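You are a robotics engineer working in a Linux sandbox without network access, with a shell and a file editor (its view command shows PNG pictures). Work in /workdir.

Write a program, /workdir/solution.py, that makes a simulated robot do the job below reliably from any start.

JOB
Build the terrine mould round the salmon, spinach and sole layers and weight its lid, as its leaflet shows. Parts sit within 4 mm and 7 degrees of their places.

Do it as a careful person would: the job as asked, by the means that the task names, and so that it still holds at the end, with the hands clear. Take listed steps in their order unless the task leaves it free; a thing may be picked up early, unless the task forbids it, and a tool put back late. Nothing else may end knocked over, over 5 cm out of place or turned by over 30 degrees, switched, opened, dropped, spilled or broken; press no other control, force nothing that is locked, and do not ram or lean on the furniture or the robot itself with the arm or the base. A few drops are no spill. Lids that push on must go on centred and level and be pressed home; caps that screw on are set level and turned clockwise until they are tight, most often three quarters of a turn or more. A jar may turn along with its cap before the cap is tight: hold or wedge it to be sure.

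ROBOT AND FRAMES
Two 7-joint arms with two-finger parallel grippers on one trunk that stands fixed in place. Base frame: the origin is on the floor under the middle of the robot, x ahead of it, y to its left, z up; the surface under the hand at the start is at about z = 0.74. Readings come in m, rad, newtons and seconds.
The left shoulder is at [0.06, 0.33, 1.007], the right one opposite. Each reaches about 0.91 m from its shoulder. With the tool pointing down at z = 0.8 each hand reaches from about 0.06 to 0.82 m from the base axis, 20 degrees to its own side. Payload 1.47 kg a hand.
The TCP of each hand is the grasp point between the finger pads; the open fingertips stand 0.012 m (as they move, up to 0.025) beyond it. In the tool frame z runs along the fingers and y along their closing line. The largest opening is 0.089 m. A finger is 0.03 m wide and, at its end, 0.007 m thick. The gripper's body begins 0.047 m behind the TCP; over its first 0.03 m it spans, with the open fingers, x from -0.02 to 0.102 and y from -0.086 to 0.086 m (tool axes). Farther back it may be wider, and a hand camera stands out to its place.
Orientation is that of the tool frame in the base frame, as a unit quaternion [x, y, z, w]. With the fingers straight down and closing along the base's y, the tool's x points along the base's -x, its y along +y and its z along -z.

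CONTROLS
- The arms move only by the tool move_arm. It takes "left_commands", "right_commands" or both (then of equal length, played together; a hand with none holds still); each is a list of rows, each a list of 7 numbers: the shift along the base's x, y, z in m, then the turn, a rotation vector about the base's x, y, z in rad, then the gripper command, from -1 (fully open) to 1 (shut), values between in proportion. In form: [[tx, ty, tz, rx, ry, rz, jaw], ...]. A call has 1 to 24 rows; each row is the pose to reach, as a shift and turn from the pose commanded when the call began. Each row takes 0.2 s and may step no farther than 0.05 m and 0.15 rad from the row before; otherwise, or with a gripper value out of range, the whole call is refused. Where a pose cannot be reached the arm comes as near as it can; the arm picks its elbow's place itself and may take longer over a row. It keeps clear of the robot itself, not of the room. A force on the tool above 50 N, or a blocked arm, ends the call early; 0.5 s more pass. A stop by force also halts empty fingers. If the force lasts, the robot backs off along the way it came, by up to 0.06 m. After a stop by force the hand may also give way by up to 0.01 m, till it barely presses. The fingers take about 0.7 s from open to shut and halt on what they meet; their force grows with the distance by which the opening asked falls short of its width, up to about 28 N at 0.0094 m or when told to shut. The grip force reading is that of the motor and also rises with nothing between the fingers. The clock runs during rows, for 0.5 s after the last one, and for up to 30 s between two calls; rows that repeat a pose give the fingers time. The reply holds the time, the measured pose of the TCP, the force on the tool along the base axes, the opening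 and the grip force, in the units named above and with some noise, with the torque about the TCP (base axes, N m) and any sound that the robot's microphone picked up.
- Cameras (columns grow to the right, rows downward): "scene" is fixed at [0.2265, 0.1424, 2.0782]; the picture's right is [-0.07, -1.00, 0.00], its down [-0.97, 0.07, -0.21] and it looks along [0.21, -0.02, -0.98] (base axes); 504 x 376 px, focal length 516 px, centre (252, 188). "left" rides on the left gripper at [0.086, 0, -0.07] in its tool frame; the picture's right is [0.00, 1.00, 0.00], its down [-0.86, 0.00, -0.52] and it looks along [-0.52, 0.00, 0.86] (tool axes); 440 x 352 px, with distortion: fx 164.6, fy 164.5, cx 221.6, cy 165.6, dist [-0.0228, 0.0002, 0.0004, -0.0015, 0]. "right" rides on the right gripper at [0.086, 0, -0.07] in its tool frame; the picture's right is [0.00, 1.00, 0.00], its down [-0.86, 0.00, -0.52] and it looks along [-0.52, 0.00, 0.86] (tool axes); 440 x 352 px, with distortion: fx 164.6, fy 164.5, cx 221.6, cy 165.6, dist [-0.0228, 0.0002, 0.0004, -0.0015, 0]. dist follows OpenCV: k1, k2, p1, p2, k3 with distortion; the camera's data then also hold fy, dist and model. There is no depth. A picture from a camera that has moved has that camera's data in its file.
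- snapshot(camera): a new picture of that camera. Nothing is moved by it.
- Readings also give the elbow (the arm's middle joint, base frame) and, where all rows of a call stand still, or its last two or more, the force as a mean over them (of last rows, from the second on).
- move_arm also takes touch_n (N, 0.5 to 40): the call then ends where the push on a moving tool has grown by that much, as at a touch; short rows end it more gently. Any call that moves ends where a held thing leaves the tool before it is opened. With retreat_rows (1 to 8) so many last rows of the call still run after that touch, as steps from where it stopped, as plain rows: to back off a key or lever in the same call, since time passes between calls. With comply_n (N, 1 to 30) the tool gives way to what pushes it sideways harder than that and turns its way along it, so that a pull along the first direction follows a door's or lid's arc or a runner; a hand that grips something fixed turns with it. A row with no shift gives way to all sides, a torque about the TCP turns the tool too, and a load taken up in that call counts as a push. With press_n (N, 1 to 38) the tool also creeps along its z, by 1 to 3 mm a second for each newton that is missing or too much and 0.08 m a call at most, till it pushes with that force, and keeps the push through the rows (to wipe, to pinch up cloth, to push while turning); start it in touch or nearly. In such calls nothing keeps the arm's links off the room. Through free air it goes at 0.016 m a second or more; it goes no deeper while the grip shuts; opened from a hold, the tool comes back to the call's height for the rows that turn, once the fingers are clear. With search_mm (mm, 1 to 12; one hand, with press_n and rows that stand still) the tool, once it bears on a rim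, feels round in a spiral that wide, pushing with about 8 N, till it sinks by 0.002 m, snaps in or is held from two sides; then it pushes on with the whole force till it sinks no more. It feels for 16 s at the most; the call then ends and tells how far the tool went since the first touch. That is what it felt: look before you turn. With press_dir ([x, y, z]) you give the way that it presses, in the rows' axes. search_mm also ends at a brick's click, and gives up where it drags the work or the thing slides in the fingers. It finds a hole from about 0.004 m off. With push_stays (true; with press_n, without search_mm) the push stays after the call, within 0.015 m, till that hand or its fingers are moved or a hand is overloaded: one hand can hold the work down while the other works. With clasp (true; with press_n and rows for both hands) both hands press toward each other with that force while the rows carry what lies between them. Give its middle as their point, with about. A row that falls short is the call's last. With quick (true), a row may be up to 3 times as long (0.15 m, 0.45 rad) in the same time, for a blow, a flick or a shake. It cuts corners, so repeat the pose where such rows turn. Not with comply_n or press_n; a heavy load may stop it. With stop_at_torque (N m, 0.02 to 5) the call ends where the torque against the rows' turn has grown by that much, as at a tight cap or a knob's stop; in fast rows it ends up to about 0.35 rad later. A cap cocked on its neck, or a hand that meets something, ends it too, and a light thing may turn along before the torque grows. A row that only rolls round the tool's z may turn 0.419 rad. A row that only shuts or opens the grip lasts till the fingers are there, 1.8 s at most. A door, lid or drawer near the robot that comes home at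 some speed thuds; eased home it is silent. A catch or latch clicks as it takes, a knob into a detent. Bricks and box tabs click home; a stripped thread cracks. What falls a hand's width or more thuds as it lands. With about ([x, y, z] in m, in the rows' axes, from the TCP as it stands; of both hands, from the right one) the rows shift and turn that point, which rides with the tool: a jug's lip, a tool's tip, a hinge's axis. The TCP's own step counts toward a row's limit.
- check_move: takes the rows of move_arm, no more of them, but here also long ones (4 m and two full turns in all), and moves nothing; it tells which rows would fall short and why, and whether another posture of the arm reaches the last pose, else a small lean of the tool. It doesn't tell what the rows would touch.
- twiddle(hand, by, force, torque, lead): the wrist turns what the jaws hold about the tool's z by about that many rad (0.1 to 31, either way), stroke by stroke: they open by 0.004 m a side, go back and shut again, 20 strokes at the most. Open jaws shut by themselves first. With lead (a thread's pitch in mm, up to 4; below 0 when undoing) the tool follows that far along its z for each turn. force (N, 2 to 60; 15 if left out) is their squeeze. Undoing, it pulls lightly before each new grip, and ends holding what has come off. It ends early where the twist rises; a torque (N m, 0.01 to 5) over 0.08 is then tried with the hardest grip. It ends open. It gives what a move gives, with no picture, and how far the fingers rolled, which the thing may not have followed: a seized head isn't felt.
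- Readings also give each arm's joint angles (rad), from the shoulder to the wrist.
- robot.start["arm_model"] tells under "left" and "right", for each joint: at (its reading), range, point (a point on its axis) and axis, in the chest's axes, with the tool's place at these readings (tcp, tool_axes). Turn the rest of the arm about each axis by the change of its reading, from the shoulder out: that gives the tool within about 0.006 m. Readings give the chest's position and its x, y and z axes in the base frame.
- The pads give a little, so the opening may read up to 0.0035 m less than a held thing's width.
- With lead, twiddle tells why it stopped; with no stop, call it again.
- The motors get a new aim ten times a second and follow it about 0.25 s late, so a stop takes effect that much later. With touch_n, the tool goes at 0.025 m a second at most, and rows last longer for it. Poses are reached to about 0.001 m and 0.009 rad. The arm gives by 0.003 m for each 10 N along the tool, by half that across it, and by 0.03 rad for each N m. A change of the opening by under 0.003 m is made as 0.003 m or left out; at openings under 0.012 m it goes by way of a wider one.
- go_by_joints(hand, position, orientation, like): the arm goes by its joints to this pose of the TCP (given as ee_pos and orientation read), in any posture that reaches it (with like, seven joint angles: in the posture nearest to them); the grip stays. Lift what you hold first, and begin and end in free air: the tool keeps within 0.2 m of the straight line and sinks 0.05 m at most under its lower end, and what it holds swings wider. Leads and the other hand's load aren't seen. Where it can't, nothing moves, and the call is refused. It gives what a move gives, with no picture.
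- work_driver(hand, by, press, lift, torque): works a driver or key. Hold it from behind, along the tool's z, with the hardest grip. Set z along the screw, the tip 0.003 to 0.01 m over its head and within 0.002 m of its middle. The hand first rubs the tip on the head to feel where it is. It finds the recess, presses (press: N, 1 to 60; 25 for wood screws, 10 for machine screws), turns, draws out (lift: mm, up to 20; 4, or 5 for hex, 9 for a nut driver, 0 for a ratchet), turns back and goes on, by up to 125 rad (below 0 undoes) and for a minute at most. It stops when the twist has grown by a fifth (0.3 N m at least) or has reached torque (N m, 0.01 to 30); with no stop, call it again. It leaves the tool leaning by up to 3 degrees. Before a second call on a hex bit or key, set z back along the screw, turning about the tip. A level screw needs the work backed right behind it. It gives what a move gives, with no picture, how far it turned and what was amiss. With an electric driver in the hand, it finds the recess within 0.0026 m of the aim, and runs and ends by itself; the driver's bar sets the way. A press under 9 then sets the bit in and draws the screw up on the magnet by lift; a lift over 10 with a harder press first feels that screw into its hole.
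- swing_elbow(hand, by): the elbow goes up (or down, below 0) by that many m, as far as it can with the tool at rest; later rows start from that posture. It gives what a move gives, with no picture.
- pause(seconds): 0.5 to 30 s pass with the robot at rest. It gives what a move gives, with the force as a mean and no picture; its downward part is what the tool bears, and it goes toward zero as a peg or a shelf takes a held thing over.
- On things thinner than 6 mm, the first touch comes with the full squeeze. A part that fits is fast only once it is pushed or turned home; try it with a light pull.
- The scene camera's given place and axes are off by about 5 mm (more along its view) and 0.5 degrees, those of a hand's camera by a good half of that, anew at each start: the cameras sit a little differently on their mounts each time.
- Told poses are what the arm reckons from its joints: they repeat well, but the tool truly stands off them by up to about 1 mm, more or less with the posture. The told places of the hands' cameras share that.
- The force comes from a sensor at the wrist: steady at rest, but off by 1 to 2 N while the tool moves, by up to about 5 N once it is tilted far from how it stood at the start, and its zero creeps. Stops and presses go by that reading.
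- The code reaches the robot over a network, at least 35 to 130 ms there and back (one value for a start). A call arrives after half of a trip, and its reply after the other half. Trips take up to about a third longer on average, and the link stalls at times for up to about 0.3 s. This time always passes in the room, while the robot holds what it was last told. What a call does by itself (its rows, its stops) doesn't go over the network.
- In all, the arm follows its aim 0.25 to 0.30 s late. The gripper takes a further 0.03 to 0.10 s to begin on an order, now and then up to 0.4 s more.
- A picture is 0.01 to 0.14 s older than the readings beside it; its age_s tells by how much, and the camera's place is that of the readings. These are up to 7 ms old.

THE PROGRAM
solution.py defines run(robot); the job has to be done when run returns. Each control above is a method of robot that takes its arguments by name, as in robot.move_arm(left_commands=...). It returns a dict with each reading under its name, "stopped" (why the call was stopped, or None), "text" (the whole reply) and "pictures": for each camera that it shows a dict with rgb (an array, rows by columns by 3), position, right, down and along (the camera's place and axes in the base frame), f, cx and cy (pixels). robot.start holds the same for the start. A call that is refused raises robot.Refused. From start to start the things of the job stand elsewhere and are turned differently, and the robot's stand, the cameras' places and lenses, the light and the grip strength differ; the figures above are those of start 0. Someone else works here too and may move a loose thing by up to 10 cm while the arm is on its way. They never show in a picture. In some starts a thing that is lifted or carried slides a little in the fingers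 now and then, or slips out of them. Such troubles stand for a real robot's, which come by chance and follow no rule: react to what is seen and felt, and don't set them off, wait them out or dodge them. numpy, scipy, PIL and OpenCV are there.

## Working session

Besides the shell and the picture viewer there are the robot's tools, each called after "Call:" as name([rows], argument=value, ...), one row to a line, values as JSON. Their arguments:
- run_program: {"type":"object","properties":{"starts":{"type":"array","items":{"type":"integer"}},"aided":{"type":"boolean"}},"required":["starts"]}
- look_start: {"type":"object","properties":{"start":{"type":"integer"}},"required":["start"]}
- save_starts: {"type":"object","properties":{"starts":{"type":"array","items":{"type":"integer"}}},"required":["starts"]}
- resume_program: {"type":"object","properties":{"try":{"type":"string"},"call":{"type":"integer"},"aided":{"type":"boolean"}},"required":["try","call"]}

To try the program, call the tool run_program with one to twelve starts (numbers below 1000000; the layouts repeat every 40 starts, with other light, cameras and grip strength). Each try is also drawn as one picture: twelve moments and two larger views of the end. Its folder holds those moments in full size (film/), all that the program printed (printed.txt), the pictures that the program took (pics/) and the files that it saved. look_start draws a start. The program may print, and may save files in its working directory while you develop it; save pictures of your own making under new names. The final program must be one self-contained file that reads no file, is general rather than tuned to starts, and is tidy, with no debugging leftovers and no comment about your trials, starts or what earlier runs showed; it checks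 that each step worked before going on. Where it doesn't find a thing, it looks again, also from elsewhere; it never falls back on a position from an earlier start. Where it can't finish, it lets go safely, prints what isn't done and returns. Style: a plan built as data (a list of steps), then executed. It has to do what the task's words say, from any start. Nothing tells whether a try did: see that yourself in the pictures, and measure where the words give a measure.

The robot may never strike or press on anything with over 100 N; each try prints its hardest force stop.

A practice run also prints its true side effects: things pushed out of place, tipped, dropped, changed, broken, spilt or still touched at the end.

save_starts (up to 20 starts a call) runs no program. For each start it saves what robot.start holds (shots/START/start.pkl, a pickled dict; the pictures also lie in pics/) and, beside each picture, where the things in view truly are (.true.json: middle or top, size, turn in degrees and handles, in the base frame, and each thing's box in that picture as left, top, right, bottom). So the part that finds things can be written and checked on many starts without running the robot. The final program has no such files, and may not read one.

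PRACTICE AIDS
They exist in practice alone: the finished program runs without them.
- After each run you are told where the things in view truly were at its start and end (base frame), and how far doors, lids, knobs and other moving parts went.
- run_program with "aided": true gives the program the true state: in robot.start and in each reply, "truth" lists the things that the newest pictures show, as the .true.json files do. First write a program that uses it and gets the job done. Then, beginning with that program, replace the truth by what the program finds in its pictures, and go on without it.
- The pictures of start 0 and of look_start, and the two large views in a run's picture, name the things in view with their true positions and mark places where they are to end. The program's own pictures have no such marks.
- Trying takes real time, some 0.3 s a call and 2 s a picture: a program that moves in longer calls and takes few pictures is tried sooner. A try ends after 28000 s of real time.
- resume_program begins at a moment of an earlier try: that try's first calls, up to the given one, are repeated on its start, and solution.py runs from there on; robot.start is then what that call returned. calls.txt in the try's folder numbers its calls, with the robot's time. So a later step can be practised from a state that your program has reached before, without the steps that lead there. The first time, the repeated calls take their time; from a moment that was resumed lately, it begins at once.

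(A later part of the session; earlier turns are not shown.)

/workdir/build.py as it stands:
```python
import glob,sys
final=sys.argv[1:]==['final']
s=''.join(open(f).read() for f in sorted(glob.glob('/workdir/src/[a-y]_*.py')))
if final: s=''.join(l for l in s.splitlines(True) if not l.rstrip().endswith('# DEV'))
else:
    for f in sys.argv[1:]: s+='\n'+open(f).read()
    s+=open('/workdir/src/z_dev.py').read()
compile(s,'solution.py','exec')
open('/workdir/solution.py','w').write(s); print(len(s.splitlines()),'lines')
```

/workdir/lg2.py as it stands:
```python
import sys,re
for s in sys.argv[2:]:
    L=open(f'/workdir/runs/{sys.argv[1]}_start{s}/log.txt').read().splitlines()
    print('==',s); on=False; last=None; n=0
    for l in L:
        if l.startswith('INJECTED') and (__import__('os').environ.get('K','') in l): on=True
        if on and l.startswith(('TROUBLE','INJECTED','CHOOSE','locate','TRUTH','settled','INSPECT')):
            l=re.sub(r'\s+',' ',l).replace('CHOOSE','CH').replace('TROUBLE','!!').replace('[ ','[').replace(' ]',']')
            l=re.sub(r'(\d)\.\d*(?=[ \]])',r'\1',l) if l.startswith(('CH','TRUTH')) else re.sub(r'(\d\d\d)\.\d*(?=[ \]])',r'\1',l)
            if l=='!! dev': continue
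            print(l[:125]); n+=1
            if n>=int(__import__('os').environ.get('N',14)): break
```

Call:
run_program(starts=[270,273,274,276,288,289], aided=true)

```text
start 270: the program ran to its end; ended at 163 s after 66 calls; force stops 0; side effects: none; picture: runs/047_start270/film.png
truly, at the start (base frame, m): mould base middle [0.655, -0.019, 0.749], turned -86.0 degrees; long wall middle [0.61, 0.261, 0.785], turned -84.0 degrees; end wall middle [0.558, 0.301, 0.785], turned -84.0 degrees; wall clamp middle [0.466, 0.29, 0.749], turned -152.0 degrees; long wall middle [0.658, 0.266, 0.785], turned -84.0 degrees; end wall middle [0.567, 0.211, 0.785], turned -84.0 degrees; wall clamp middle [0.746, 0.14, 0.757], turned -53.0 degrees; salmon layer middle [0.566, -0.278, 0.752], turned -92.0 degrees; spinach layer middle [0.644, -0.281, 0.752], turned -92.0 degrees; sole layer middle [0.488, -0.275, 0.752], turned -92.0 degrees; press lid middle [0.473, -0.05, 0.759], turned -65.0 degrees; press weight middle [0.755, -0.102, 0.755], turned 0.0 degrees; press weight middle [0.551, 0.069, 0.755], turned -150.0 degrees; fillet tray middle [0.566, -0.278, 0.744], turned -92.0 degrees; draining rack middle [0.586, 0.259, 0.75], turned -84.0 degrees; wire rack middle [0.506, 0.49, 0.755], turned -90.0 degrees
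truly, at the end (base frame, m): mould base middle [0.655, -0.019, 0.749], turned -86.0 degrees; long wall middle [0.61, 0.261, 0.785], turned -84.0 degrees; end wall middle [0.558, 0.301, 0.785], turned -84.0 degrees; wall clamp middle [0.466, 0.29, 0.749], turned -152.0 degrees; long wall middle [0.658, 0.266, 0.785], turned -84.0 degrees; end wall middle [0.567, 0.211, 0.785], turned -84.0 degrees; wall clamp middle [0.746, 0.14, 0.757], turned -53.0 degrees; salmon layer middle [0.649, -0.041, 0.766], turned -86.0 degrees; spinach layer middle [0.644, -0.281, 0.752], turned -92.0 degrees; sole layer middle [0.488, -0.275, 0.752], turned -92.0 degrees; press lid middle [0.473, -0.05, 0.759], turned -65.0 degrees; press weight middle [0.755, -0.102, 0.755], turned 0.0 degrees; press weight middle [0.551, 0.069, 0.755], turned -150.0 degrees; wire rack middle [0.506, 0.49, 0.755], turned -90.0 degrees; fillet tray middle [0.566, -0.278, 0.744], turned -92.0 degrees; wood chip cup middle [0.474, 0.637, 0.75], turned -90.0 degrees
.append(dict(index=self.things.index(thing), things=[(t.kind.name, t.pose, t.place) for t in self.things], handled=thing.handled, views=[v.id for v in views], first=[v.id for v in self.first_views], first_parts=_state['first'], mounts={a.name: a.mount for a in self.arms}, area=area, result=(r.merit, r.pose), truth=truth))
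                                                                                                                                                                                                       ^^^^^^^^^^^^^^^^
AttributeError: 'Job' object has no attribute 'first_views'

start 273: the program ran to its end; ended at 362 s after 192 calls; force stops 0; side effects: none; picture: runs/047_start273/film.png
truly, at the start (base frame, m): mould base middle [0.657, -0.145, 0.749], turned -40.0 degrees; long wall middle [0.62, 0.115, 0.785], turned -90.0 degrees; end wall middle [0.572, 0.16, 0.785], turned -90.0 degrees; wall clamp middle [0.727, 0.169, 0.757], turned -7.0 degrees; long wall middle [0.668, 0.115, 0.785], turned -90.0 degrees; end wall middle [0.572, 0.07, 0.785], turned -90.0 degrees; wall clamp middle [0.45, -0.017, 0.757], turned -37.0 degrees; salmon layer middle [0.675, -0.365, 0.752], turned -90.0 degrees; spinach layer middle [0.753, -0.364, 0.752], turned -90.0 degrees; sole layer middle [0.597, -0.365, 0.752], turned -90.0 degrees; press lid middle [0.472, -0.138, 0.759], turned 62.0 degrees; press weight middle [0.754, 0.07, 0.755], turned -146.0 degrees; press weight middle [0.743, 0.004, 0.755], turned -109.0 degrees; draining rack middle [0.596, 0.115, 0.75], turned -90.0 degrees; wire rack middle [0.506, 0.39, 0.755], turned -90.0 degrees; drip plate middle [0.666, 0.395, 0.757], turned -90.0 degrees
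truly, at the end (base frame, m): mould base middle [0.657, -0.145, 0.749], turned -40.0 degrees; long wall middle [0.673, -0.125, 0.785], turned -40.0 degrees; end wall middle [0.572, 0.16, 0.785], turned -90.0 degrees; wall clamp middle [0.727, 0.169, 0.757], turned -7.0 degrees; long wall middle [0.694, -0.085, 0.794], turned -148.0 degrees; end wall middle [0.572, 0.07, 0.785], turned -90.0 degrees; wall clamp middle [0.45, -0.017, 0.757], turned -37.0 degrees; sole layer middle [0.652, -0.149, 0.8], turned -41.0 degrees; press lid middle [0.472, -0.138, 0.759], turned 62.0 degrees; press weight middle [0.754, 0.07, 0.755], turned -146.0 degrees; press weight middle [0.743, 0.004, 0.755], turned -109.0 degrees; wood chip cup middle [0.474, 0.537, 0.75], turned -90.0 degrees; wire rack middle [0.506, 0.39, 0.755], turned -90.0 degrees; fillet tray middle [0.675, -0.365, 0.744], turned -90.0 degrees; spirit burner middle [0.556, 0.537, 0.758], turned -90.0 degrees; draining rack middle [0.596, 0.115, 0.75], turned -90.0 degrees
DROP long wall; .append(dict(index=self.things.index(thing), things=[(t.kind.name, t.pose, t.place) for t in self.things], handled=thing.handled, views=[v.id for v in views], first=[v.id for v in self.first_views], first_parts=_state['first'], mounts={a.name: a.mount for a in self.arms}, area=area, result=(r.merit, r.pose), truth=truth))
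                                                                                                                                                                                                       ^^^^^^^^^^^^^^^^
AttributeError: 'Job' object has no attribute 'first_views'

start 274: the program ran to its end; ended at 207 s after 96 calls; force stops 0; side effects: none; picture: runs/047_start274/film.png
truly, at the start (base frame, m): mould base middle [0.534, 0.002, 0.749], turned -88.0 degrees; long wall middle [0.589, 0.262, 0.785], turned -100.0 degrees; end wall middle [0.55, 0.315, 0.785], turned -100.0 degrees; wall clamp middle [0.407, 0.324, 0.757], turned -32.0 degrees; long wall middle [0.636, 0.254, 0.785], turned -100.0 degrees; end wall middle [0.534, 0.227, 0.785], turned -100.0 degrees; wall clamp middle [0.419, 0.127, 0.757], turned -175.0 degrees; salmon layer middle [0.518, -0.227, 0.752], turned -87.0 degrees; spinach layer middle [0.596, -0.223, 0.752], turned -87.0 degrees; sole layer middle [0.44, -0.23, 0.752], turned -87.0 degrees; press lid middle [0.396, -0.011, 0.759], turned -141.0 degrees; press weight middle [0.683, 0.056, 0.755], turned -124.0 degrees; press weight middle [0.66, -0.012, 0.755], turned -173.0 degrees; draining rack middle [0.565, 0.267, 0.75], turned -100.0 degrees; fillet tray middle [0.518, -0.227, 0.744], turned -87.0 degrees
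truly, at the end (base frame, m): mould base middle [0.534, 0.002, 0.749], turned -88.0 degrees; long wall middle [0.589, 0.262, 0.785], turned -100.0 degrees; end wall middle [0.55, 0.315, 0.785], turned -100.0 degrees; wall clamp middle [0.407, 0.324, 0.757], turned -32.0 degrees; long wall middle [0.636, 0.254, 0.785], turned -100.0 degrees; end wall middle [0.534, 0.227, 0.785], turned -100.0 degrees; wall clamp middle [0.419, 0.127, 0.757], turned -175.0 degrees; salmon layer middle [0.533, 0.003, 0.766], turned -88.0 degrees; spinach layer middle [0.559, -0.09, 0.766], turned 20.0 degrees; sole layer middle [0.44, -0.23, 0.752], turned -87.0 degrees; press lid middle [0.396, -0.011, 0.759], turned -141.0 degrees; press weight middle [0.683, 0.056, 0.755], turned -124.0 degrees; press weight middle [0.66, -0.012, 0.755], turned -173.0 degrees; fillet tray middle [0.518, -0.227, 0.744], turned -87.0 degrees; wire rack middle [0.406, 0.54, 0.755], turned -90.0 degrees; drip plate middle [0.566, 0.545, 0.757], turned -90.0 degrees
DROP spinach layer; .append(dict(index=self.things.index(thing), things=[(t.kind.name, t.pose, t.place) for t in self.things], handled=thing.handled, views=[v.id for v in views], first=[v.id for v in self.first_views], first_parts=_state['first'], mounts={a.name: a.mount for a in self.arms}, area=area, result=(r.merit, r.pose), truth=truth))
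                                                                                                                                                                                                       ^^^^^^^^^^^^^^^^
AttributeError: 'Job' object has no attribute 'first_views'

start 276: the program ran to its end; ended at 363 s after 187 calls; force stops 0; side effects: none; picture: runs/047_start276/film.png
truly, at the start (base frame, m): mould base middle [0.609, -0.024, 0.749], turned -92.0 degrees; long wall middle [0.648, 0.24, 0.785], turned -92.0 degrees; end wall middle [0.602, 0.287, 0.785], turned -92.0 degrees; wall clamp middle [0.466, 0.104, 0.757], turned -29.0 degrees; long wall middle [0.696, 0.239, 0.785], turned -92.0 degrees; end wall middle [0.599, 0.197, 0.785], turned -92.0 degrees; wall clamp middle [0.463, 0.245, 0.757], turned -164.0 degrees; salmon layer middle [0.654, -0.258, 0.752], turned -85.0 degrees; spinach layer middle [0.731, -0.251, 0.752], turned -85.0 degrees; sole layer middle [0.576, -0.265, 0.752], turned -85.0 degrees; press lid middle [0.481, -0.037, 0.759], turned 91.0 degrees; press weight middle [0.809, 0.152, 0.755], turned 13.0 degrees; press weight middle [0.706, -0.113, 0.755], turned -114.0 degrees; draining rack middle [0.624, 0.241, 0.75], turned -92.0 degrees; fillet tray middle [0.654, -0.258, 0.744], turned -85.0 degrees
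truly, at the end (base frame, m): mould base middle [0.609, -0.024, 0.749], turned -92.0 degrees; long wall middle [0.579, -0.023, 0.785], turned 88.0 degrees; end wall middle [0.601, 0.287, 0.785], turned -92.0 degrees; wall clamp middle [0.466, 0.104, 0.757], turned -29.0 degrees; long wall middle [0.703, 0.109, 0.756], turned -89.0 degrees; end wall middle [0.599, 0.197, 0.785], turned -92.0 degrees; wall clamp middle [0.463, 0.245, 0.757], turned -164.0 degrees; salmon layer middle [0.609, -0.025, 0.766], turned -92.0 degrees; spinach layer middle [0.609, -0.026, 0.783], turned 88.0 degrees; sole layer middle [0.609, -0.026, 0.8], turned -92.0 degrees; press lid middle [0.481, -0.037, 0.759], turned 91.0 degrees; press weight middle [0.809, 0.152, 0.755], turned 13.0 degrees; press weight middle [0.706, -0.113, 0.755], turned -114.0 degrees; draining rack middle [0.624, 0.241, 0.75], turned -92.0 degrees; fillet tray middle [0.654, -0.258, 0.744], turned -85.0 degrees; fish terrine leaflet middle [0.941, -0.146, 0.873], turned -98.0 degrees
DROP long wall; .append(dict(index=self.things.index(thing), things=[(t.kind.name, t.pose, t.place) for t in self.things], handled=thing.handled, views=[v.id for v in views], first=[v.id for v in self.first_views], first_parts=_state['first'], mounts={a.name: a.mount for a in self.arms}, area=area, result=(r.merit, r.pose), truth=truth))
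                                                                                                                                                                                                       ^^^^^^^^^^^^^^^^
AttributeError: 'Job' object has no attribute 'first_views'

start 288: the program ran to its end; ended at 301 s after 149 calls; force stops 0; side effects: none; picture: runs/047_start288/film.png
truly, at the start (base frame, m): mould base middle [0.618, -0.016, 0.749], turned 88.0 degrees; long wall middle [0.648, 0.251, 0.785], turned -87.0 degrees; end wall middle [0.598, 0.294, 0.785], turned -87.0 degrees; wall clamp middle [0.459, 0.143, 0.757], turned -132.0 degrees; long wall middle [0.696, 0.254, 0.785], turned -87.0 degrees; end wall middle [0.602, 0.204, 0.785], turned -87.0 degrees; wall clamp middle [0.741, 0.081, 0.757], turned 157.0 degrees; salmon layer middle [0.558, -0.275, 0.752], turned -86.0 degrees; spinach layer middle [0.636, -0.27, 0.752], turned -86.0 degrees; sole layer middle [0.48, -0.28, 0.752], turned -86.0 degrees; press lid middle [0.474, -0.088, 0.759], turned -110.0 degrees; press weight middle [0.76, -0.015, 0.755], turned 80.0 degrees; press weight middle [0.473, 0.035, 0.755], turned -53.0 degrees; draining rack middle [0.624, 0.25, 0.75], turned -87.0 degrees; fillet tray middle [0.558, -0.275, 0.744], turned -86.0 degrees; wire rack middle [0.506, 0.49, 0.755], turned -90.0 degrees
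truly, at the end (base frame, m): mould base middle [0.618, -0.016, 0.749], turned 88.0 degrees; long wall middle [0.642, 0.178, 0.76], turned -98.0 degrees; end wall middle [0.598, 0.294, 0.785], turned -87.0 degrees; wall clamp middle [0.459, 0.143, 0.757], turned -132.0 degrees; long wall middle [0.696, 0.254, 0.785], turned -87.0 degrees; end wall middle [0.599, 0.205, 0.785], turned -87.0 degrees; wall clamp middle [0.741, 0.081, 0.757], turned 157.0 degrees; salmon layer middle [0.618, -0.016, 0.766], turned -92.0 degrees; spinach layer middle [0.619, -0.016, 0.783], turned -93.0 degrees; sole layer middle [0.619, -0.016, 0.8], turned -92.0 degrees; press lid middle [0.474, -0.088, 0.759], turned -110.0 degrees; press weight middle [0.76, -0.015, 0.755], turned 80.0 degrees; press weight middle [0.473, 0.035, 0.755], turned -53.0 degrees; draining rack middle [0.624, 0.25, 0.75], turned -87.0 degrees; fish terrine leaflet middle [0.945, 0.031, 0.873], turned -82.0 degrees; fillet tray middle [0.558, -0.275, 0.744], turned -86.0 degrees
DROP long wall; .append(dict(index=self.things.index(thing), things=[(t.kind.name, t.pose, t.place) for t in self.things], handled=thing.handled, views=[v.id for v in views], first=[v.id for v in self.first_views], first_parts=_state['first'], mounts={a.name: a.mount for a in self.arms}, area=area, result=(r.merit, r.pose), truth=truth))
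                                                                                                                                                                                                       ^^^^^^^^^^^^^^^^
AttributeError: 'Job' object has no attribute 'first_views'

start 289: the program ran to its end; ended at 205 s after 96 calls; force stops 0; side effects: none; picture: runs/047_start289/film.png
truly, at the start (base frame, m): mould base middle [0.586, 0.025, 0.749], turned -90.0 degrees; long wall middle [0.541, 0.297, 0.785], turned -82.0 degrees; end wall middle [0.488, 0.335, 0.785], turned -82.0 degrees; wall clamp middle [0.711, 0.149, 0.757], turned 38.0 degrees; long wall middle [0.589, 0.303, 0.785], turned -82.0 degrees; end wall middle [0.5, 0.245, 0.785], turned -82.0 degrees; wall clamp middle [0.426, 0.12, 0.757], turned -148.0 degrees; salmon layer middle [0.545, -0.194, 0.752], turned -92.0 degrees; spinach layer middle [0.623, -0.196, 0.752], turned -92.0 degrees; sole layer middle [0.467, -0.192, 0.752], turned -92.0 degrees; press lid middle [0.445, -0.009, 0.759], turned 36.0 degrees; press weight middle [0.706, 0.055, 0.755], turned 165.0 degrees; press weight middle [0.759, -0.214, 0.755], turned -99.0 degrees; fillet tray middle [0.545, -0.194, 0.744], turned -92.0 degrees; draining rack middle [0.518, 0.293, 0.75], turned -82.0 degrees
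truly, at the end (base frame, m): mould base middle [0.586, 0.025, 0.749], turned -90.0 degrees; long wall middle [0.541, 0.297, 0.785], turned -82.0 degrees; end wall middle [0.488, 0.335, 0.785], turned -82.0 degrees; wall clamp middle [0.711, 0.149, 0.757], turned 38.0 degrees; long wall middle [0.589, 0.303, 0.785], turned -82.0 degrees; end wall middle [0.5, 0.245, 0.785], turned -82.0 degrees; wall clamp middle [0.426, 0.12, 0.757], turned -148.0 degrees; salmon layer middle [0.587, 0.026, 0.766], turned -90.0 degrees; spinach layer middle [0.612, -0.111, 0.762], turned -85.0 degrees; sole layer middle [0.467, -0.192, 0.752], turned -92.0 degrees; press lid middle [0.445, -0.009, 0.759], turned 36.0 degrees; press weight middle [0.706, 0.055, 0.755], turned 165.0 degrees; press weight middle [0.759, -0.214, 0.755], turned -99.0 degrees; fillet tray middle [0.545, -0.194, 0.744], turned -92.0 degrees; wire rack middle [0.456, 0.54, 0.755], turned -90.0 degrees; draining rack middle [0.518, 0.293, 0.75], turned -82.0 degrees
DROP spinach layer; .append(dict(index=self.things.index(thing), things=[(t.kind.name, t.pose, t.place) for t in self.things], handled=thing.handled, views=[v.id for v in views], first=[v.id for v in self.first_views], first_parts=_state['first'], mounts={a.name: a.mount for a in self.arms}, area=area, result=(r.merit, r.pose), truth=truth))
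                                                                                                                                                                                                       ^^^^^^^^^^^^^^^^
AttributeError: 'Job' object has no attribute 'first_views'
```

```bash
cd /workdir; sed -i 's/for v in self.first_views/for v in self.at_first.views/' x_data.py; grep -n "first_views" x_data.py; grep -v "^  " runs/047_start270/log.txt | tail -12 | cut -c1-150; python3 build.py x_data.py
```

```text
CHOOSE salmon layer [ 565.2 -278.5  744.3] [ 0.  0. 18.] right cost 0.1 tilt 0 depth 14.5 room 13 0 lean 0.0 at [ 0.  0. 17.]
sight salmon layer [ 565.4 -277.9  744.1] [ 0.2  0.6 -0.1] [-0.1 -0.   6.6] 0.99
sight salmon layer [ 565.5 -277.8  744.1] [ 0.1  0.1 -0.1] [-0.6 -0.1 -0.4] 0.79
slip [-0.2  0.2 -1.4] [ 2.1 -6.7  2.2] w 46.4/5.9
TROUBLE the right arm was stopped: stopped in row 11 (right hand): the held thing left the tool; the commanded pose is now the measured one
mould [654.  -18.8 739.8] [0.9 1.1 0.2] [ -0.7  -0.4 -11.8] 0.68
locate salmon layer [648.9 -41.5 767.2] tilt 1 94 0.42
Traceback (most recent call last):
AttributeError: 'Job' object has no attribute 'first_views'

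cpu 110 rss 530
1504 lines
```

Call:
run_program(starts=[273,274,276,288], aided=true)

```text
start 273: the program ran to its end; ended at 1709 s after 782 calls; force stops 0; side effects: none; picture: runs/048_start273/film.png
truly, at the start (base frame, m): mould base middle [0.657, -0.145, 0.749], turned -40.0 degrees; long wall middle [0.62, 0.115, 0.785], turned -90.0 degrees; end wall middle [0.572, 0.16, 0.785], turned -90.0 degrees; wall clamp middle [0.727, 0.169, 0.757], turned -7.0 degrees; long wall middle [0.668, 0.115, 0.785], turned -90.0 degrees; end wall middle [0.572, 0.07, 0.785], turned -90.0 degrees; wall clamp middle [0.45, -0.017, 0.757], turned -37.0 degrees; salmon layer middle [0.675, -0.365, 0.752], turned -90.0 degrees; spinach layer middle [0.753, -0.364, 0.752], turned -90.0 degrees; sole layer middle [0.597, -0.365, 0.752], turned -90.0 degrees; press lid middle [0.472, -0.138, 0.759], turned 62.0 degrees; press weight middle [0.754, 0.07, 0.755], turned -146.0 degrees; press weight middle [0.743, 0.004, 0.755], turned -109.0 degrees; draining rack middle [0.596, 0.115, 0.75], turned -90.0 degrees; wire rack middle [0.506, 0.39, 0.755], turned -90.0 degrees; drip plate middle [0.666, 0.395, 0.757], turned -90.0 degrees
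truly, at the end (base frame, m): mould base middle [0.657, -0.145, 0.749], turned -40.0 degrees; long wall middle [0.678, -0.12, 0.785], turned 140.0 degrees; end wall middle [0.572, 0.16, 0.785], turned -90.0 degrees; wall clamp middle [0.727, 0.169, 0.757], turned -7.0 degrees; long wall middle [0.58, -0.154, 0.782], turned -40.0 degrees; end wall middle [0.572, 0.07, 0.785], turned -90.0 degrees; wall clamp middle [0.512, -0.05, 0.757], turned 99.0 degrees; salmon layer middle [0.656, -0.146, 0.766], turned 141.0 degrees; spinach layer middle [0.662, -0.145, 0.783], turned -42.0 degrees; sole layer middle [0.664, -0.145, 0.799], turned -42.0 degrees; press lid middle [0.471, -0.137, 0.759], turned 63.0 degrees; press weight middle [0.754, 0.07, 0.755], turned -146.0 degrees; press weight middle [0.743, 0.004, 0.755], turned -109.0 degrees; wood chip cup middle [0.474, 0.537, 0.75], turned -90.0 degrees; wire rack middle [0.506, 0.39, 0.755], turned -90.0 degrees; spirit burner middle [0.556, 0.537, 0.758], turned -90.0 degrees
DROP spinach layer; DROP long wall; Stopped, as the long wall does not get to its place. Not done: long wall, end wall, clamp, lid, weight

start 274: the program ran to its end; ended at 1415 s after 658 calls; force stops 0; side effects: none; picture: runs/048_start274/film.png
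truly, at the start (base frame, m): mould base middle [0.534, 0.002, 0.749], turned -88.0 degrees; long wall middle [0.589, 0.262, 0.785], turned -100.0 degrees; end wall middle [0.55, 0.315, 0.785], turned -100.0 degrees; wall clamp middle [0.407, 0.324, 0.757], turned -32.0 degrees; long wall middle [0.636, 0.254, 0.785], turned -100.0 degrees; end wall middle [0.534, 0.227, 0.785], turned -100.0 degrees; wall clamp middle [0.419, 0.127, 0.757], turned -175.0 degrees; salmon layer middle [0.518, -0.227, 0.752], turned -87.0 degrees; spinach layer middle [0.596, -0.223, 0.752], turned -87.0 degrees; sole layer middle [0.44, -0.23, 0.752], turned -87.0 degrees; press lid middle [0.396, -0.011, 0.759], turned -141.0 degrees; press weight middle [0.683, 0.056, 0.755], turned -124.0 degrees; press weight middle [0.66, -0.012, 0.755], turned -173.0 degrees; draining rack middle [0.565, 0.267, 0.75], turned -100.0 degrees; fillet tray middle [0.518, -0.227, 0.744], turned -87.0 degrees
truly, at the end (base frame, m): 
DROP long wall; DROP end wall; DROP end wall; DROP clamp; DROP weight; The mould is built.

start 276: the program ran to its end; ended at 2081 s after 898 calls; force stops 0; side effects: none; picture: runs/048_start276/film.png
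truly, at the start (base frame, m): mould base middle [0.609, -0.024, 0.749], turned -92.0 degrees; long wall middle [0.648, 0.24, 0.785], turned -92.0 degrees; end wall middle [0.602, 0.287, 0.785], turned -92.0 degrees; wall clamp middle [0.466, 0.104, 0.757], turned -29.0 degrees; long wall middle [0.696, 0.239, 0.785], turned -92.0 degrees; end wall middle [0.599, 0.197, 0.785], turned -92.0 degrees; wall clamp middle [0.463, 0.245, 0.757], turned -164.0 degrees; salmon layer middle [0.654, -0.258, 0.752], turned -85.0 degrees; spinach layer middle [0.731, -0.251, 0.752], turned -85.0 degrees; sole layer middle [0.576, -0.265, 0.752], turned -85.0 degrees; press lid middle [0.481, -0.037, 0.759], turned 91.0 degrees; press weight middle [0.809, 0.152, 0.755], turned 13.0 degrees; press weight middle [0.706, -0.113, 0.755], turned -114.0 degrees; draining rack middle [0.624, 0.241, 0.75], turned -92.0 degrees; fillet tray middle [0.654, -0.258, 0.744], turned -85.0 degrees
truly, at the end (base frame, m): mould base middle [0.609, -0.024, 0.749], turned -92.0 degrees; long wall middle [0.579, -0.023, 0.785], turned 88.0 degrees; end wall middle [0.606, -0.099, 0.785], turned -3.0 degrees; wall clamp middle [0.606, -0.098, 0.817], turned 88.0 degrees; long wall middle [0.638, -0.025, 0.785], turned 87.0 degrees; end wall middle [0.612, 0.051, 0.785], turned 178.0 degrees; wall clamp middle [0.611, 0.05, 0.817], turned 88.0 degrees; press lid middle [0.608, -0.026, 0.827], turned 88.0 degrees; press weight middle [0.61, 0.011, 0.833], turned -47.0 degrees; press weight middle [0.607, -0.063, 0.833], turned 161.0 degrees; wire rack middle [0.506, 0.49, 0.755], turned -90.0 degrees; drip plate middle [0.666, 0.495, 0.757], turned -90.0 degrees; draining rack middle [0.626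, 0.244, 0.75], turned -91.0 degrees; fillet tray middle [0.654, -0.258, 0.744], turned -85.0 degrees
DROP long wall; DROP end wall; DROP end wall; DROP clamp; DROP lid; DROP weight; The mould is built.

start 288: the program ran to its end; ended at 2984 s after 1067 calls; force stops 0; side effects: none; picture: runs/048_start288/film.png
truly, at the start (base frame, m): mould base middle [0.618, -0.016, 0.749], turned 88.0 degrees; long wall middle [0.648, 0.251, 0.785], turned -87.0 degrees; end wall middle [0.598, 0.294, 0.785], turned -87.0 degrees; wall clamp middle [0.459, 0.143, 0.757], turned -132.0 degrees; long wall middle [0.696, 0.254, 0.785], turned -87.0 degrees; end wall middle [0.602, 0.204, 0.785], turned -87.0 degrees; wall clamp middle [0.741, 0.081, 0.757], turned 157.0 degrees; salmon layer middle [0.558, -0.275, 0.752], turned -86.0 degrees; spinach layer middle [0.636, -0.27, 0.752], turned -86.0 degrees; sole layer middle [0.48, -0.28, 0.752], turned -86.0 degrees; press lid middle [0.474, -0.088, 0.759], turned -110.0 degrees; press weight middle [0.76, -0.015, 0.755], turned 80.0 degrees; press weight middle [0.473, 0.035, 0.755], turned -53.0 degrees; draining rack middle [0.624, 0.25, 0.75], turned -87.0 degrees; fillet tray middle [0.558, -0.275, 0.744], turned -86.0 degrees; wire rack middle [0.506, 0.49, 0.755], turned -90.0 degrees
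truly, at the end (base frame, m): mould base middle [0.618, -0.016, 0.749], turned 88.0 degrees; long wall middle [0.648, -0.018, 0.785], turned 88.0 degrees; end wall middle [0.615, -0.092, 0.785], turned -2.0 degrees; wall clamp middle [0.529, -0.072, 0.763], turned -92.0 degrees; long wall middle [0.586, -0.015, 0.785], turned -92.0 degrees; end wall middle [0.621, 0.058, 0.785], turned -2.0 degrees; wall clamp middle [0.658, 0.045, 0.791], turned 79.0 degrees; spinach layer middle [0.617, -0.02, 0.783], turned -91.0 degrees; sole layer middle [0.616, -0.017, 0.8], turned -89.0 degrees; press lid middle [0.473, -0.088, 0.759], turned -110.0 degrees; press weight middle [0.76, -0.015, 0.755], turned 80.0 degrees; press weight middle [0.473, 0.035, 0.755], turned -53.0 degrees; wire rack middle [0.506, 0.49, 0.755], turned -90.0 degrees; wood chip cup middle [0.474, 0.637, 0.75], turned -90.0 degrees; spirit burner middle [0.556, 0.637, 0.758], turned -90.0 degrees; fillet tray middle [0.558, -0.275, 0.744], turned -86.0 degrees
DROP long wall; DROP end wall; DROP end wall; DROP clamp; Stopped, as the clamp does not get to its place. Not done: clamp, lid, weight
```

```bash
cd /workdir; N=60 K="long wall" python3 lg2.py 048 273 | cut -c1-140; grep -h PUSH runs/048_*/log.txt
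```

```text
== 273
INJECTED long wall 0.9 279
locate long wall [723 -118 753] tilt 104 136 0.44
TRUTH [723 -118 756] tilt 106 err 3
locate sole layer [654 -147 800] tilt 0 141 0.43
locate sole layer [656 -145 800] tilt 0 140 0.18
CH long wall [667 112 748] [0 29 8] left cost 2 tilt 20 depth 17 room 20 0 lean 0 at [0 0 74]
INSPECT long wall 0.76 [-0. 1.5 -0.5 11.5] top 1.2 -1.0 0.88/0.83
CH long wall [699 -144 763] [0 -29 8] right cost 31 tilt 40 depth 6 room 14 0 lean 0 at [-90 2 37]
CH long wall [699 -144 763] [0 -29 8] left cost 2 tilt 20 depth 17 room 20 0 lean 0 at [0 0 74]
!! the long wall is not in the fingers
locate long wall [730 -107 753] tilt 94 146 0.52
TRUTH [730 -107 756] tilt 96 err 2
locate sole layer [656 -144 800] tilt 0 139 0.31
CH long wall [710 -138 756] [0 -29 8] right cost 24 tilt 25 depth 6 room 14 0 lean 0 at [-72 2 37]
CH long wall [710 -138 756] [0 -29 8] left cost 2 tilt 20 depth 17 room 20 0 lean 0 at [0 0 74]
!! the left arm was stopped: stopped in row 2 (right hand): the held thing left the tool; the commanded pose is now the measu
locate long wall [628 -178 784] tilt 14 140 0.28
TRUTH [635 -170 785] tilt 7 err 11
locate long wall [504 7.4 762] tilt 71 100 0.4
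TRUTH [505 9 762] tilt 71 err 2
locate long wall [505 5.9 761] tilt 109 -80 0.45
TRUTH [505 9 762] tilt 71 err 3
locate sole layer [653 -150 800] tilt 0 139 0.47
CH long wall [539 12 774] [0 -29 8] right cost 4 tilt 0 depth 6 room 14 0 lean 0 at [-45 2 37]
CH long wall [539 12 774] [0 -29 8] left cost 1 tilt 20 depth 17 room 20 0 lean 0 at [0 0 74]
!! the mould is not where it was
locate long wall [507 2.6 776] tilt 0 141 0.52
TRUTH [508 5 777] tilt 180 err 2
settled 740 0.8
locate sole layer [653 -150 800] tilt 0 140 0.44
CH long wall [507 2 740] [0 -29 8] right cost 0 tilt 0 depth 17 room 20 0 lean 0 at [0 0 74]
INSPECT long wall 0.7 [0.8 1.6 -0.2 9.7] top 1.7 0.0 1.23/0.75
INSPECT long wall 0.73 [-0.5 3. -0.1 55.1] top 7.0 -12.0 0.80/0.78
CH long wall [635 -170 748] [0 29 8] right cost 21 tilt 0 depth 11 room 20 0 lean 0 at [0 0 74]
!! the long wall does not go in
locate long wall [636 -169 784] tilt 4 140 0.44
TRUTH [637 -169 785] tilt 4 err 1
locate sole layer [654 -148 799] tilt 0 139 0.42
CH long wall [638 -167 748] [0 29 8] right cost 21 tilt 0 depth 11 room 20 0 lean 0 at [0 0 74]
!! the long wall does not go in
locate long wall [607 -204 756] tilt 100 -44 0.46
TRUTH [607 -203 757] tilt 101 err 1
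locate long wall [605 -202 758] tilt 99 -44 0.39
TRUTH [607 -203 757] tilt 101 err 3
locate long wall [605 -202 756] tilt 79 137 0.44
TRUTH [607 -203 757] tilt 101 err 1
locate sole layer [657 -148 800] tilt 0 140 0.24
CH long wall [632 -177 762] [0 29 8] right cost 8 tilt 0 depth 6 room 14 0 lean 0 at [-90 2 37]
CH long wall [632 -177 762] [0 29 8] left cost 1 tilt 20 depth 17 room 20 0 lean 0 at [0 0 74]
!! the long wall is not where it was
locate long wall [577 -155 764] tilt 111 -48 0.4
TRUTH [578 -156 764] tilt 111 err 1
locate sole layer [663 -143 800] tilt 0 138 0.3
CH long wall [604 -133 777] [0 29 8] right cost 3 tilt 0 depth 12 room 14 0 lean 0 at [-45 2 37]
CH long wall [604 -133 777] [0 29 8] left cost 1 tilt 20 depth 17 room 20 0 lean 0 at [0 0 74]
!! the long wall does not go in
PUSH 1.5707963267948966 excess 3.5 cost 0.0
PUSH 1.5707963267948966 excess 3.5 cost inf
PUSH 1.5707963267948966 excess 4.9 cost inf
PUSH 1.5707963267948966 excess 5.1 cost inf
PUSH 1.5707963267948966 excess 5.1 cost inf
PUSH 1.5707963267948966 excess 4.0 cost inf
PUSH 1.5707963267948966 excess 4.0 cost inf
PUSH 1.5707963267948966 excess 4.1 cost inf
PUSH 3.141592653589793 excess 5.2 cost inf
PUSH 3.141592653589793 excess 3.4 cost inf
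PUSH 3.141592653589793 excess 3.4 cost inf
PUSH 3.141592653589793 excess 3.4 cost inf
PUSH 3.141592653589793 excess 3.4 cost inf
```

View /workdir/runs/048_start273/film.png

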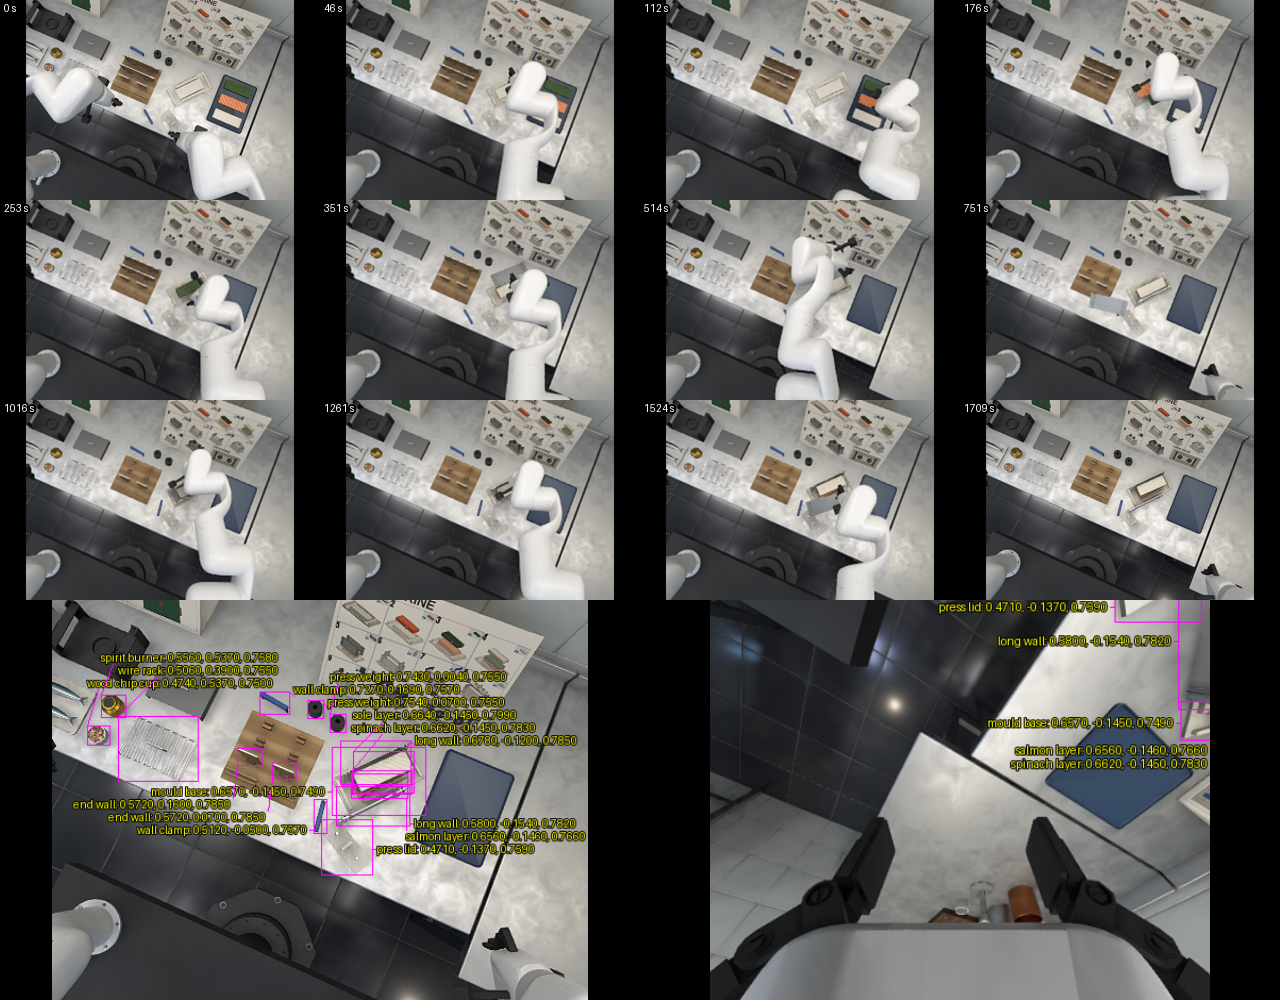

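```bash
cd /workdir; N=70 K="clamp" python3 lg2.py 048 288 | cut -c1-118 | grep -v "^TRUTH.*err [0-3]$"; for s in 274 276 288; do grep -h "^TROUBLE\|^INJ" runs/048_start$s/log.txt | sed 's/TROUBLE the //; s/INJECTED/\n>>/' | cut -c1-48 | tr '\n' ';'; echo; done
```

```text
== 288
INJECTED clamp 0.39 282
locate clamp [518 33.5 757] tilt 180 119 0.49
settled 740 0.6
CH clamp [740 82 739] [74 0 60] left cost 8 tilt 5 depth 21 room 20 0 lean -0 at [0 0 34]
!! the clamp is not where it was
locate clamp [743 83.9 745] tilt 89 -97 0.65
CH clamp [518 33 774] [-74 0 60] left cost 2 tilt 0 depth 19 room 10 0 lean 0 at [0 0 0]
CH clamp [518 33 774] [-74 0 60] right cost 0 tilt 0 depth 21 room 20 0 lean 0 at [0 0 34]
INSPECT clamp 0.34 [0.8 -0.5 8.8 8.] -9.0 0.79/0.76
!! the clamp is not seen in its place
locate clamp [528 -72.6 763] tilt 134 5 0.36
locate clamp [526 -54.6 760] tilt 122 5 0.21
TRUTH [529 -72 763] tilt 140 err 18
locate clamp [526 -56.9 762] tilt 140 -174 0.33
TRUTH [529 -72 763] tilt 140 err 15
CH clamp [760 81 745] [74 0 60] left cost 6 tilt 5 depth 10 room 10 0 lean 0 at [0 6 24]
CH clamp [760 81 745] [74 0 60] right cost 1 tilt 0 depth 21 room 20 0 lean 0 at [0 0 34]
!! the clamp does not go in
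locate clamp [675 11.1 760] tilt 6 83 0.17
TRUTH [658 45 791] tilt 74 err 49
locate clamp [647 -343 746] tilt 90 -4 0.07
TRUTH [529 -72 763] tilt 140 err 297
locate clamp [535 -363 764] tilt 4 2 0.12
TRUTH [529 -72 763] tilt 140 err 292
!! the clamp was not found
locate clamp [675 10.6 761] tilt 9 85 0.18
TRUTH [658 45 791] tilt 74 err 49
locate clamp [484 -354 761] tilt 5 4 0.07
TRUTH [529 -72 763] tilt 140 err 286
locate clamp [479 -373 770] tilt 111 0 0.17
TRUTH [529 -72 763] tilt 140 err 306
!! the clamp was not found
locate clamp [670 11.8 763] tilt 5 74 0.15
TRUTH [658 45 791] tilt 74 err 45
locate clamp [481 -330 748] tilt 90 38 0.08
TRUTH [529 -72 763] tilt 140 err 264
locate clamp [481 -371 769] tilt 102 0 0.14
TRUTH [529 -72 763] tilt 140 err 303
!! the clamp was not found
locate clamp [670 10.7 764] tilt 10 77 0.17
TRUTH [658 45 791] tilt 74 err 45
locate clamp [486 -342 758] tilt 179 -143 0.09
TRUTH [529 -72 763] tilt 140 err 273
locate clamp [490 -378 756] tilt 22 0 0.19
TRUTH [529 -72 763] tilt 140 err 309
!! the clamp was not found
locate clamp [672 11.3 757] tilt 1 79 0.16
TRUTH [658 45 791] tilt 74 err 50
locate clamp [535 -67.5 756] tilt 177 2 0.1
TRUTH [529 -72 763] tilt 140 err 10
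locate clamp [535 -72.3 766] tilt 4 6 0.15
TRUTH [529 -72 763] tilt 140 err 7
!! the clamp was not found
locate clamp [669 11.9 764] tilt 1 74 0.16
TRUTH [658 45 791] tilt 74 err 44
locate clamp [532 -71.2 756] tilt 177 -165 0.12
TRUTH [529 -72 763] tilt 140 err 7
locate clamp [525 -58.9 772] tilt 2 6 0.16
TRUTH [529 -72 763] tilt 140 err 16
!! the clamp was not found
;>> long wall 0.03 275;TROUBLE dev;;>> end wall 0.26 150;TROUBLE dev;;>> end wall 0.35 239;TROUBLE dev;end wall is not where it was;;>> clamp 0.05 123;TROUBLE dev;;>> weight 0.85 152;TROUBLE dev;
right arm was stopped: stopped in row 4 (right h;;>> long wall 0.06 271;TROUBLE dev;;>> end wall 0.7 147;TROUBLE dev;;>> end wall 0.41 385;TROUBLE dev;end wall is not in the fingers;end wall sticks;;>> clamp 0.43 245;TROUBLE dev;;>> lid 0.17 128;TROUBLE dev;;>> weight 0.76 241;TROUBLE dev;weight is not in the fingers;
;>> long wall 0.46 269;TROUBLE dev;long wall has slid to the fingertips;TROUBLE no grip takes the long wall to its place;;>> end wall 0.08 148;TROUBLE dev;;>> end wall 0.45 238;TROUBLE dev;end wall is not in the fingers;;>> clamp 0.39 282;TROUBLE dev;clamp is not where it was;clamp is not seen in its place;clamp does not go in;clamp was not found;clamp was not found;clamp was not found;clamp was not found;clamp was not found;clamp was not found;
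```

```bash
cd /workdir; grep -n PUSH runs/048_*/log.txt | cut -d: -f1,2 | cut -c6-20,29- | tr '\n' ' '; n=$(grep -n "PUSH" runs/048_start273/log.txt | head -1 | cut -d: -f1); sed -n "$((n-2)),$((n+26))p" runs/048_start273/log.txt | grep -v "look\|off" | cut -c1-170
```

```text
048_start273/lo5 048_start273/lo8 048_start273/lo4 048_start273/lo6 048_start273/lo1 048_start273/lo5 048_start273/lo70 048_start273/lo36 048_start273/lo37 048_start288/lo4 048_start288/lo3 048_start288/lo0 048_start288/lo7 TRUTH [ 723. -118.  756.] tilt 106 err 3
locate sole layer [ 654.3 -147.4  800.2] tilt 0 141 0.43
PUSH 1.5707963267948966 excess 3.5 cost 0.0
  move r 2 [ 591.8 -177.8  945.2] err [ 0.1 -0.   0.2] [2 0 2] F [-0.1 -0.5  0.3] w 59.8/0.1 t 382.2 
  joints r [ 624.1 -182.9  945. ] err [ 0.4 -0.9 -0.2] q [ 0.4  0.4 -0.2  1.6  0.1  1.2  2.5] t 384.7 
  move r 4 [ 624.1 -182.9  854.2] err [-0.6 -0.2 -0. ] [0 1 1] F [-0.1 -0.6  0.3] w 59.8/0.1 t 386.1 
  move r 8 [ 624.1 -182.9  784.2] err [-0.3 -0.5 -0. ] [0 1 1] F [ 0.  -0.3  0.4] w 59.8/0.0 t 389.7 
  move r 11 [ 630.3 -175.6  784.2] err [-0.2 -0.   0.4] [ 0 -1  1] F [-0.3 -0.4  0.3] w 59.8/0.1 t 392.5 
  move r 3 [ 627.1 -179.4  784.2] err [0.1 0.3 0.1] [ 0 -1  1] F [-0.1 -0.2  0.1] w 59.8/0.0 t 393.8 
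  move r 2 [ 627.1 -179.4  784.2] err [0.1 0.4 0.1] [ 0 -1  1] F [-0.1 -0.2  0.3] w 88.7/0.1 t 395.2 
  move r 8 [ 627.1 -179.4  944.9] err [-0.  -0.1  0.8] [ 0 -1  1] F [-0.1 -0.3  0.1] w 88.7/0.1 t 397.4 
  joints r [ 684.2 -110.1  945. ] err [ 0.2 -1.3  0.1] q [ 0.2  0.7  0.3  1.  -0.2  1.4 -2.4] t 403.7 
  move r 17 [ 684.7 -185.7  945. ] err [ 0.5 -0.  -0.3] [ 0  0 -3] F [ 0.  -0.5  0.3] w 88.7/0.1 t 407.8 
  move r 17 [ 610.4 -164.6  945. ] err [-0.6  0.8  0.6] [1 2 7] F [-0.2 -0.5  0.2] w 88.7/0.0 t 411.9 
mould [ 656.7 -144.9  740.3] [-0.1 -1.1 -0.3] [ 1.8 -0.2  2.9] 0.62
locate sole layer [ 656.5 -145.5  800.1] tilt 0 140 0.18

CHOOSE long wall [667.7 112.8 748.5] [ 0.  29.1  8. ] left cost 2.5 tilt 20 depth 17 room 20.0 0.0 lean 0.0 at [ 0.  0. 74.]
  joints r [ 360. -460. 1000.] err [ 0.1 -0.8  0.1] q [-0.2 -0.5 -0.1  2.4 -0.1  1.2 -2.5] t 435.0 
  move l 2 [ 360.2  458.9 1000.4] err [ 0.3 -0.2  0. ] [0 0 0] F [-0.6  0.1  0. ] w 23.5/0.1 t 436.4 
  joints l [667.7  85.5 945. ] err [ 0.4 -1.5 -0.1] q [ 0.6  1.  -0.4  0.7  0.   1.6  2. ] t 442.2 
  move l 3 [667.7  85.5 893.7] err [-0.8  0.2  0.1] [-6  0  7] F [-0.4  0.4 -0.2] w 23.5/0.0 t 443.4 
```

```bash
cd /workdir; cat runs/0{27,28,29,30,40,42,44,46}_*/log.txt | grep "^entry" | awk '{k=$2" "$3$4" "$5; c[k]++} END{for(k in c) print k, c[k]}' | sort -n | head -50; for s in runs/0{27,28,29,30,40,42,44,46}_*; do grep -h "^TROUBLE" $s/log.txt; done | cut -c9-60 | sed 's/row [0-9]*//' | sort | uniq -c | sort -rn
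```

```text
0 (0,0) None 147
10 (-0.7,0) None 1
10 (0,0) None 99
10 (0,0) True 7
10 (0.7,0) True 1
13 (0,0) None 48
20 (0,0) None 96
22 (0,0) None 97
22 (0,0) True 1
25 (0,0) False 48
61 (0,0) False 100
74 (0,0) None 98
      6 the spinach layer is not where it was
      3 the right arm was stopped: stopped in  (right h
      2 the left arm was stopped: stopped in  (left han
      1 the weight is not where it was
      1 the sole layer is not where it was
      1 the salmon layer is not in the fingers
      1 the long wall is not in the fingers
      1 the end wall is not where it was
      1 the end wall has slid to the fingertipscat: 'runs/030_*/log.txt': No such file or directory
cat: 'runs/042_*/log.txt': No such file or directory
cat: 'runs/044_*/log.txt': No such file or directory
grep: runs/030_start230/log.txt: No such file or directory
grep: runs/030_start231/log.txt: No such file or directory
grep: runs/030_start232/log.txt: No such file or directory
grep: runs/030_start233/log.txt: No such file or directory
grep: runs/030_start234/log.txt: No such file or directory
grep: runs/030_start235/log.txt: No such file or directory
grep: runs/030_start236/log.txt: No such file or directory
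grep: runs/030_start237/log.txt: No such file or directory
grep: runs/030_start238/log.txt: No such file or directory
grep: runs/030_start239/log.txt: No such file or directory
grep: runs/042_start250/log.txt: No such file or directory
grep: runs/042_start251/log.txt: No such file or directory
grep: runs/042_start252/log.txt: No such file or directory
grep: runs/042_start253/log.txt: No such file or directory
grep: runs/042_start254/log.txt: No such file or directory
grep: runs/042_start255/log.txt: No such file or directory
grep: runs/042_start256/log.txt: No such file or directory
grep: runs/042_start257/log.txt: No such file or directory
grep: runs/042_start258/log.txt: No such file or directory
grep: runs/042_start259/log.txt: No such file or directory
grep: runs/044_start260/log.txt: No such file or directory
grep: runs/044_start261/log.txt: No such file or directory
grep: runs/044_start262/log.txt: No such file or directory
grep: runs/044_start263/log.txt: No such file or directory
grep: runs/044_start264/log.txt: No such file or directory
grep: runs/044_start265/log.txt: No such file or directory
grep: runs/044_start266/log.txt: No such file or directory
grep: runs/044_start267/log.txt: No such file or directory
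grep: runs/044_start268/log.txt: No such file or directory
grep: runs/044_start269/log.txt: No such file or directory
```

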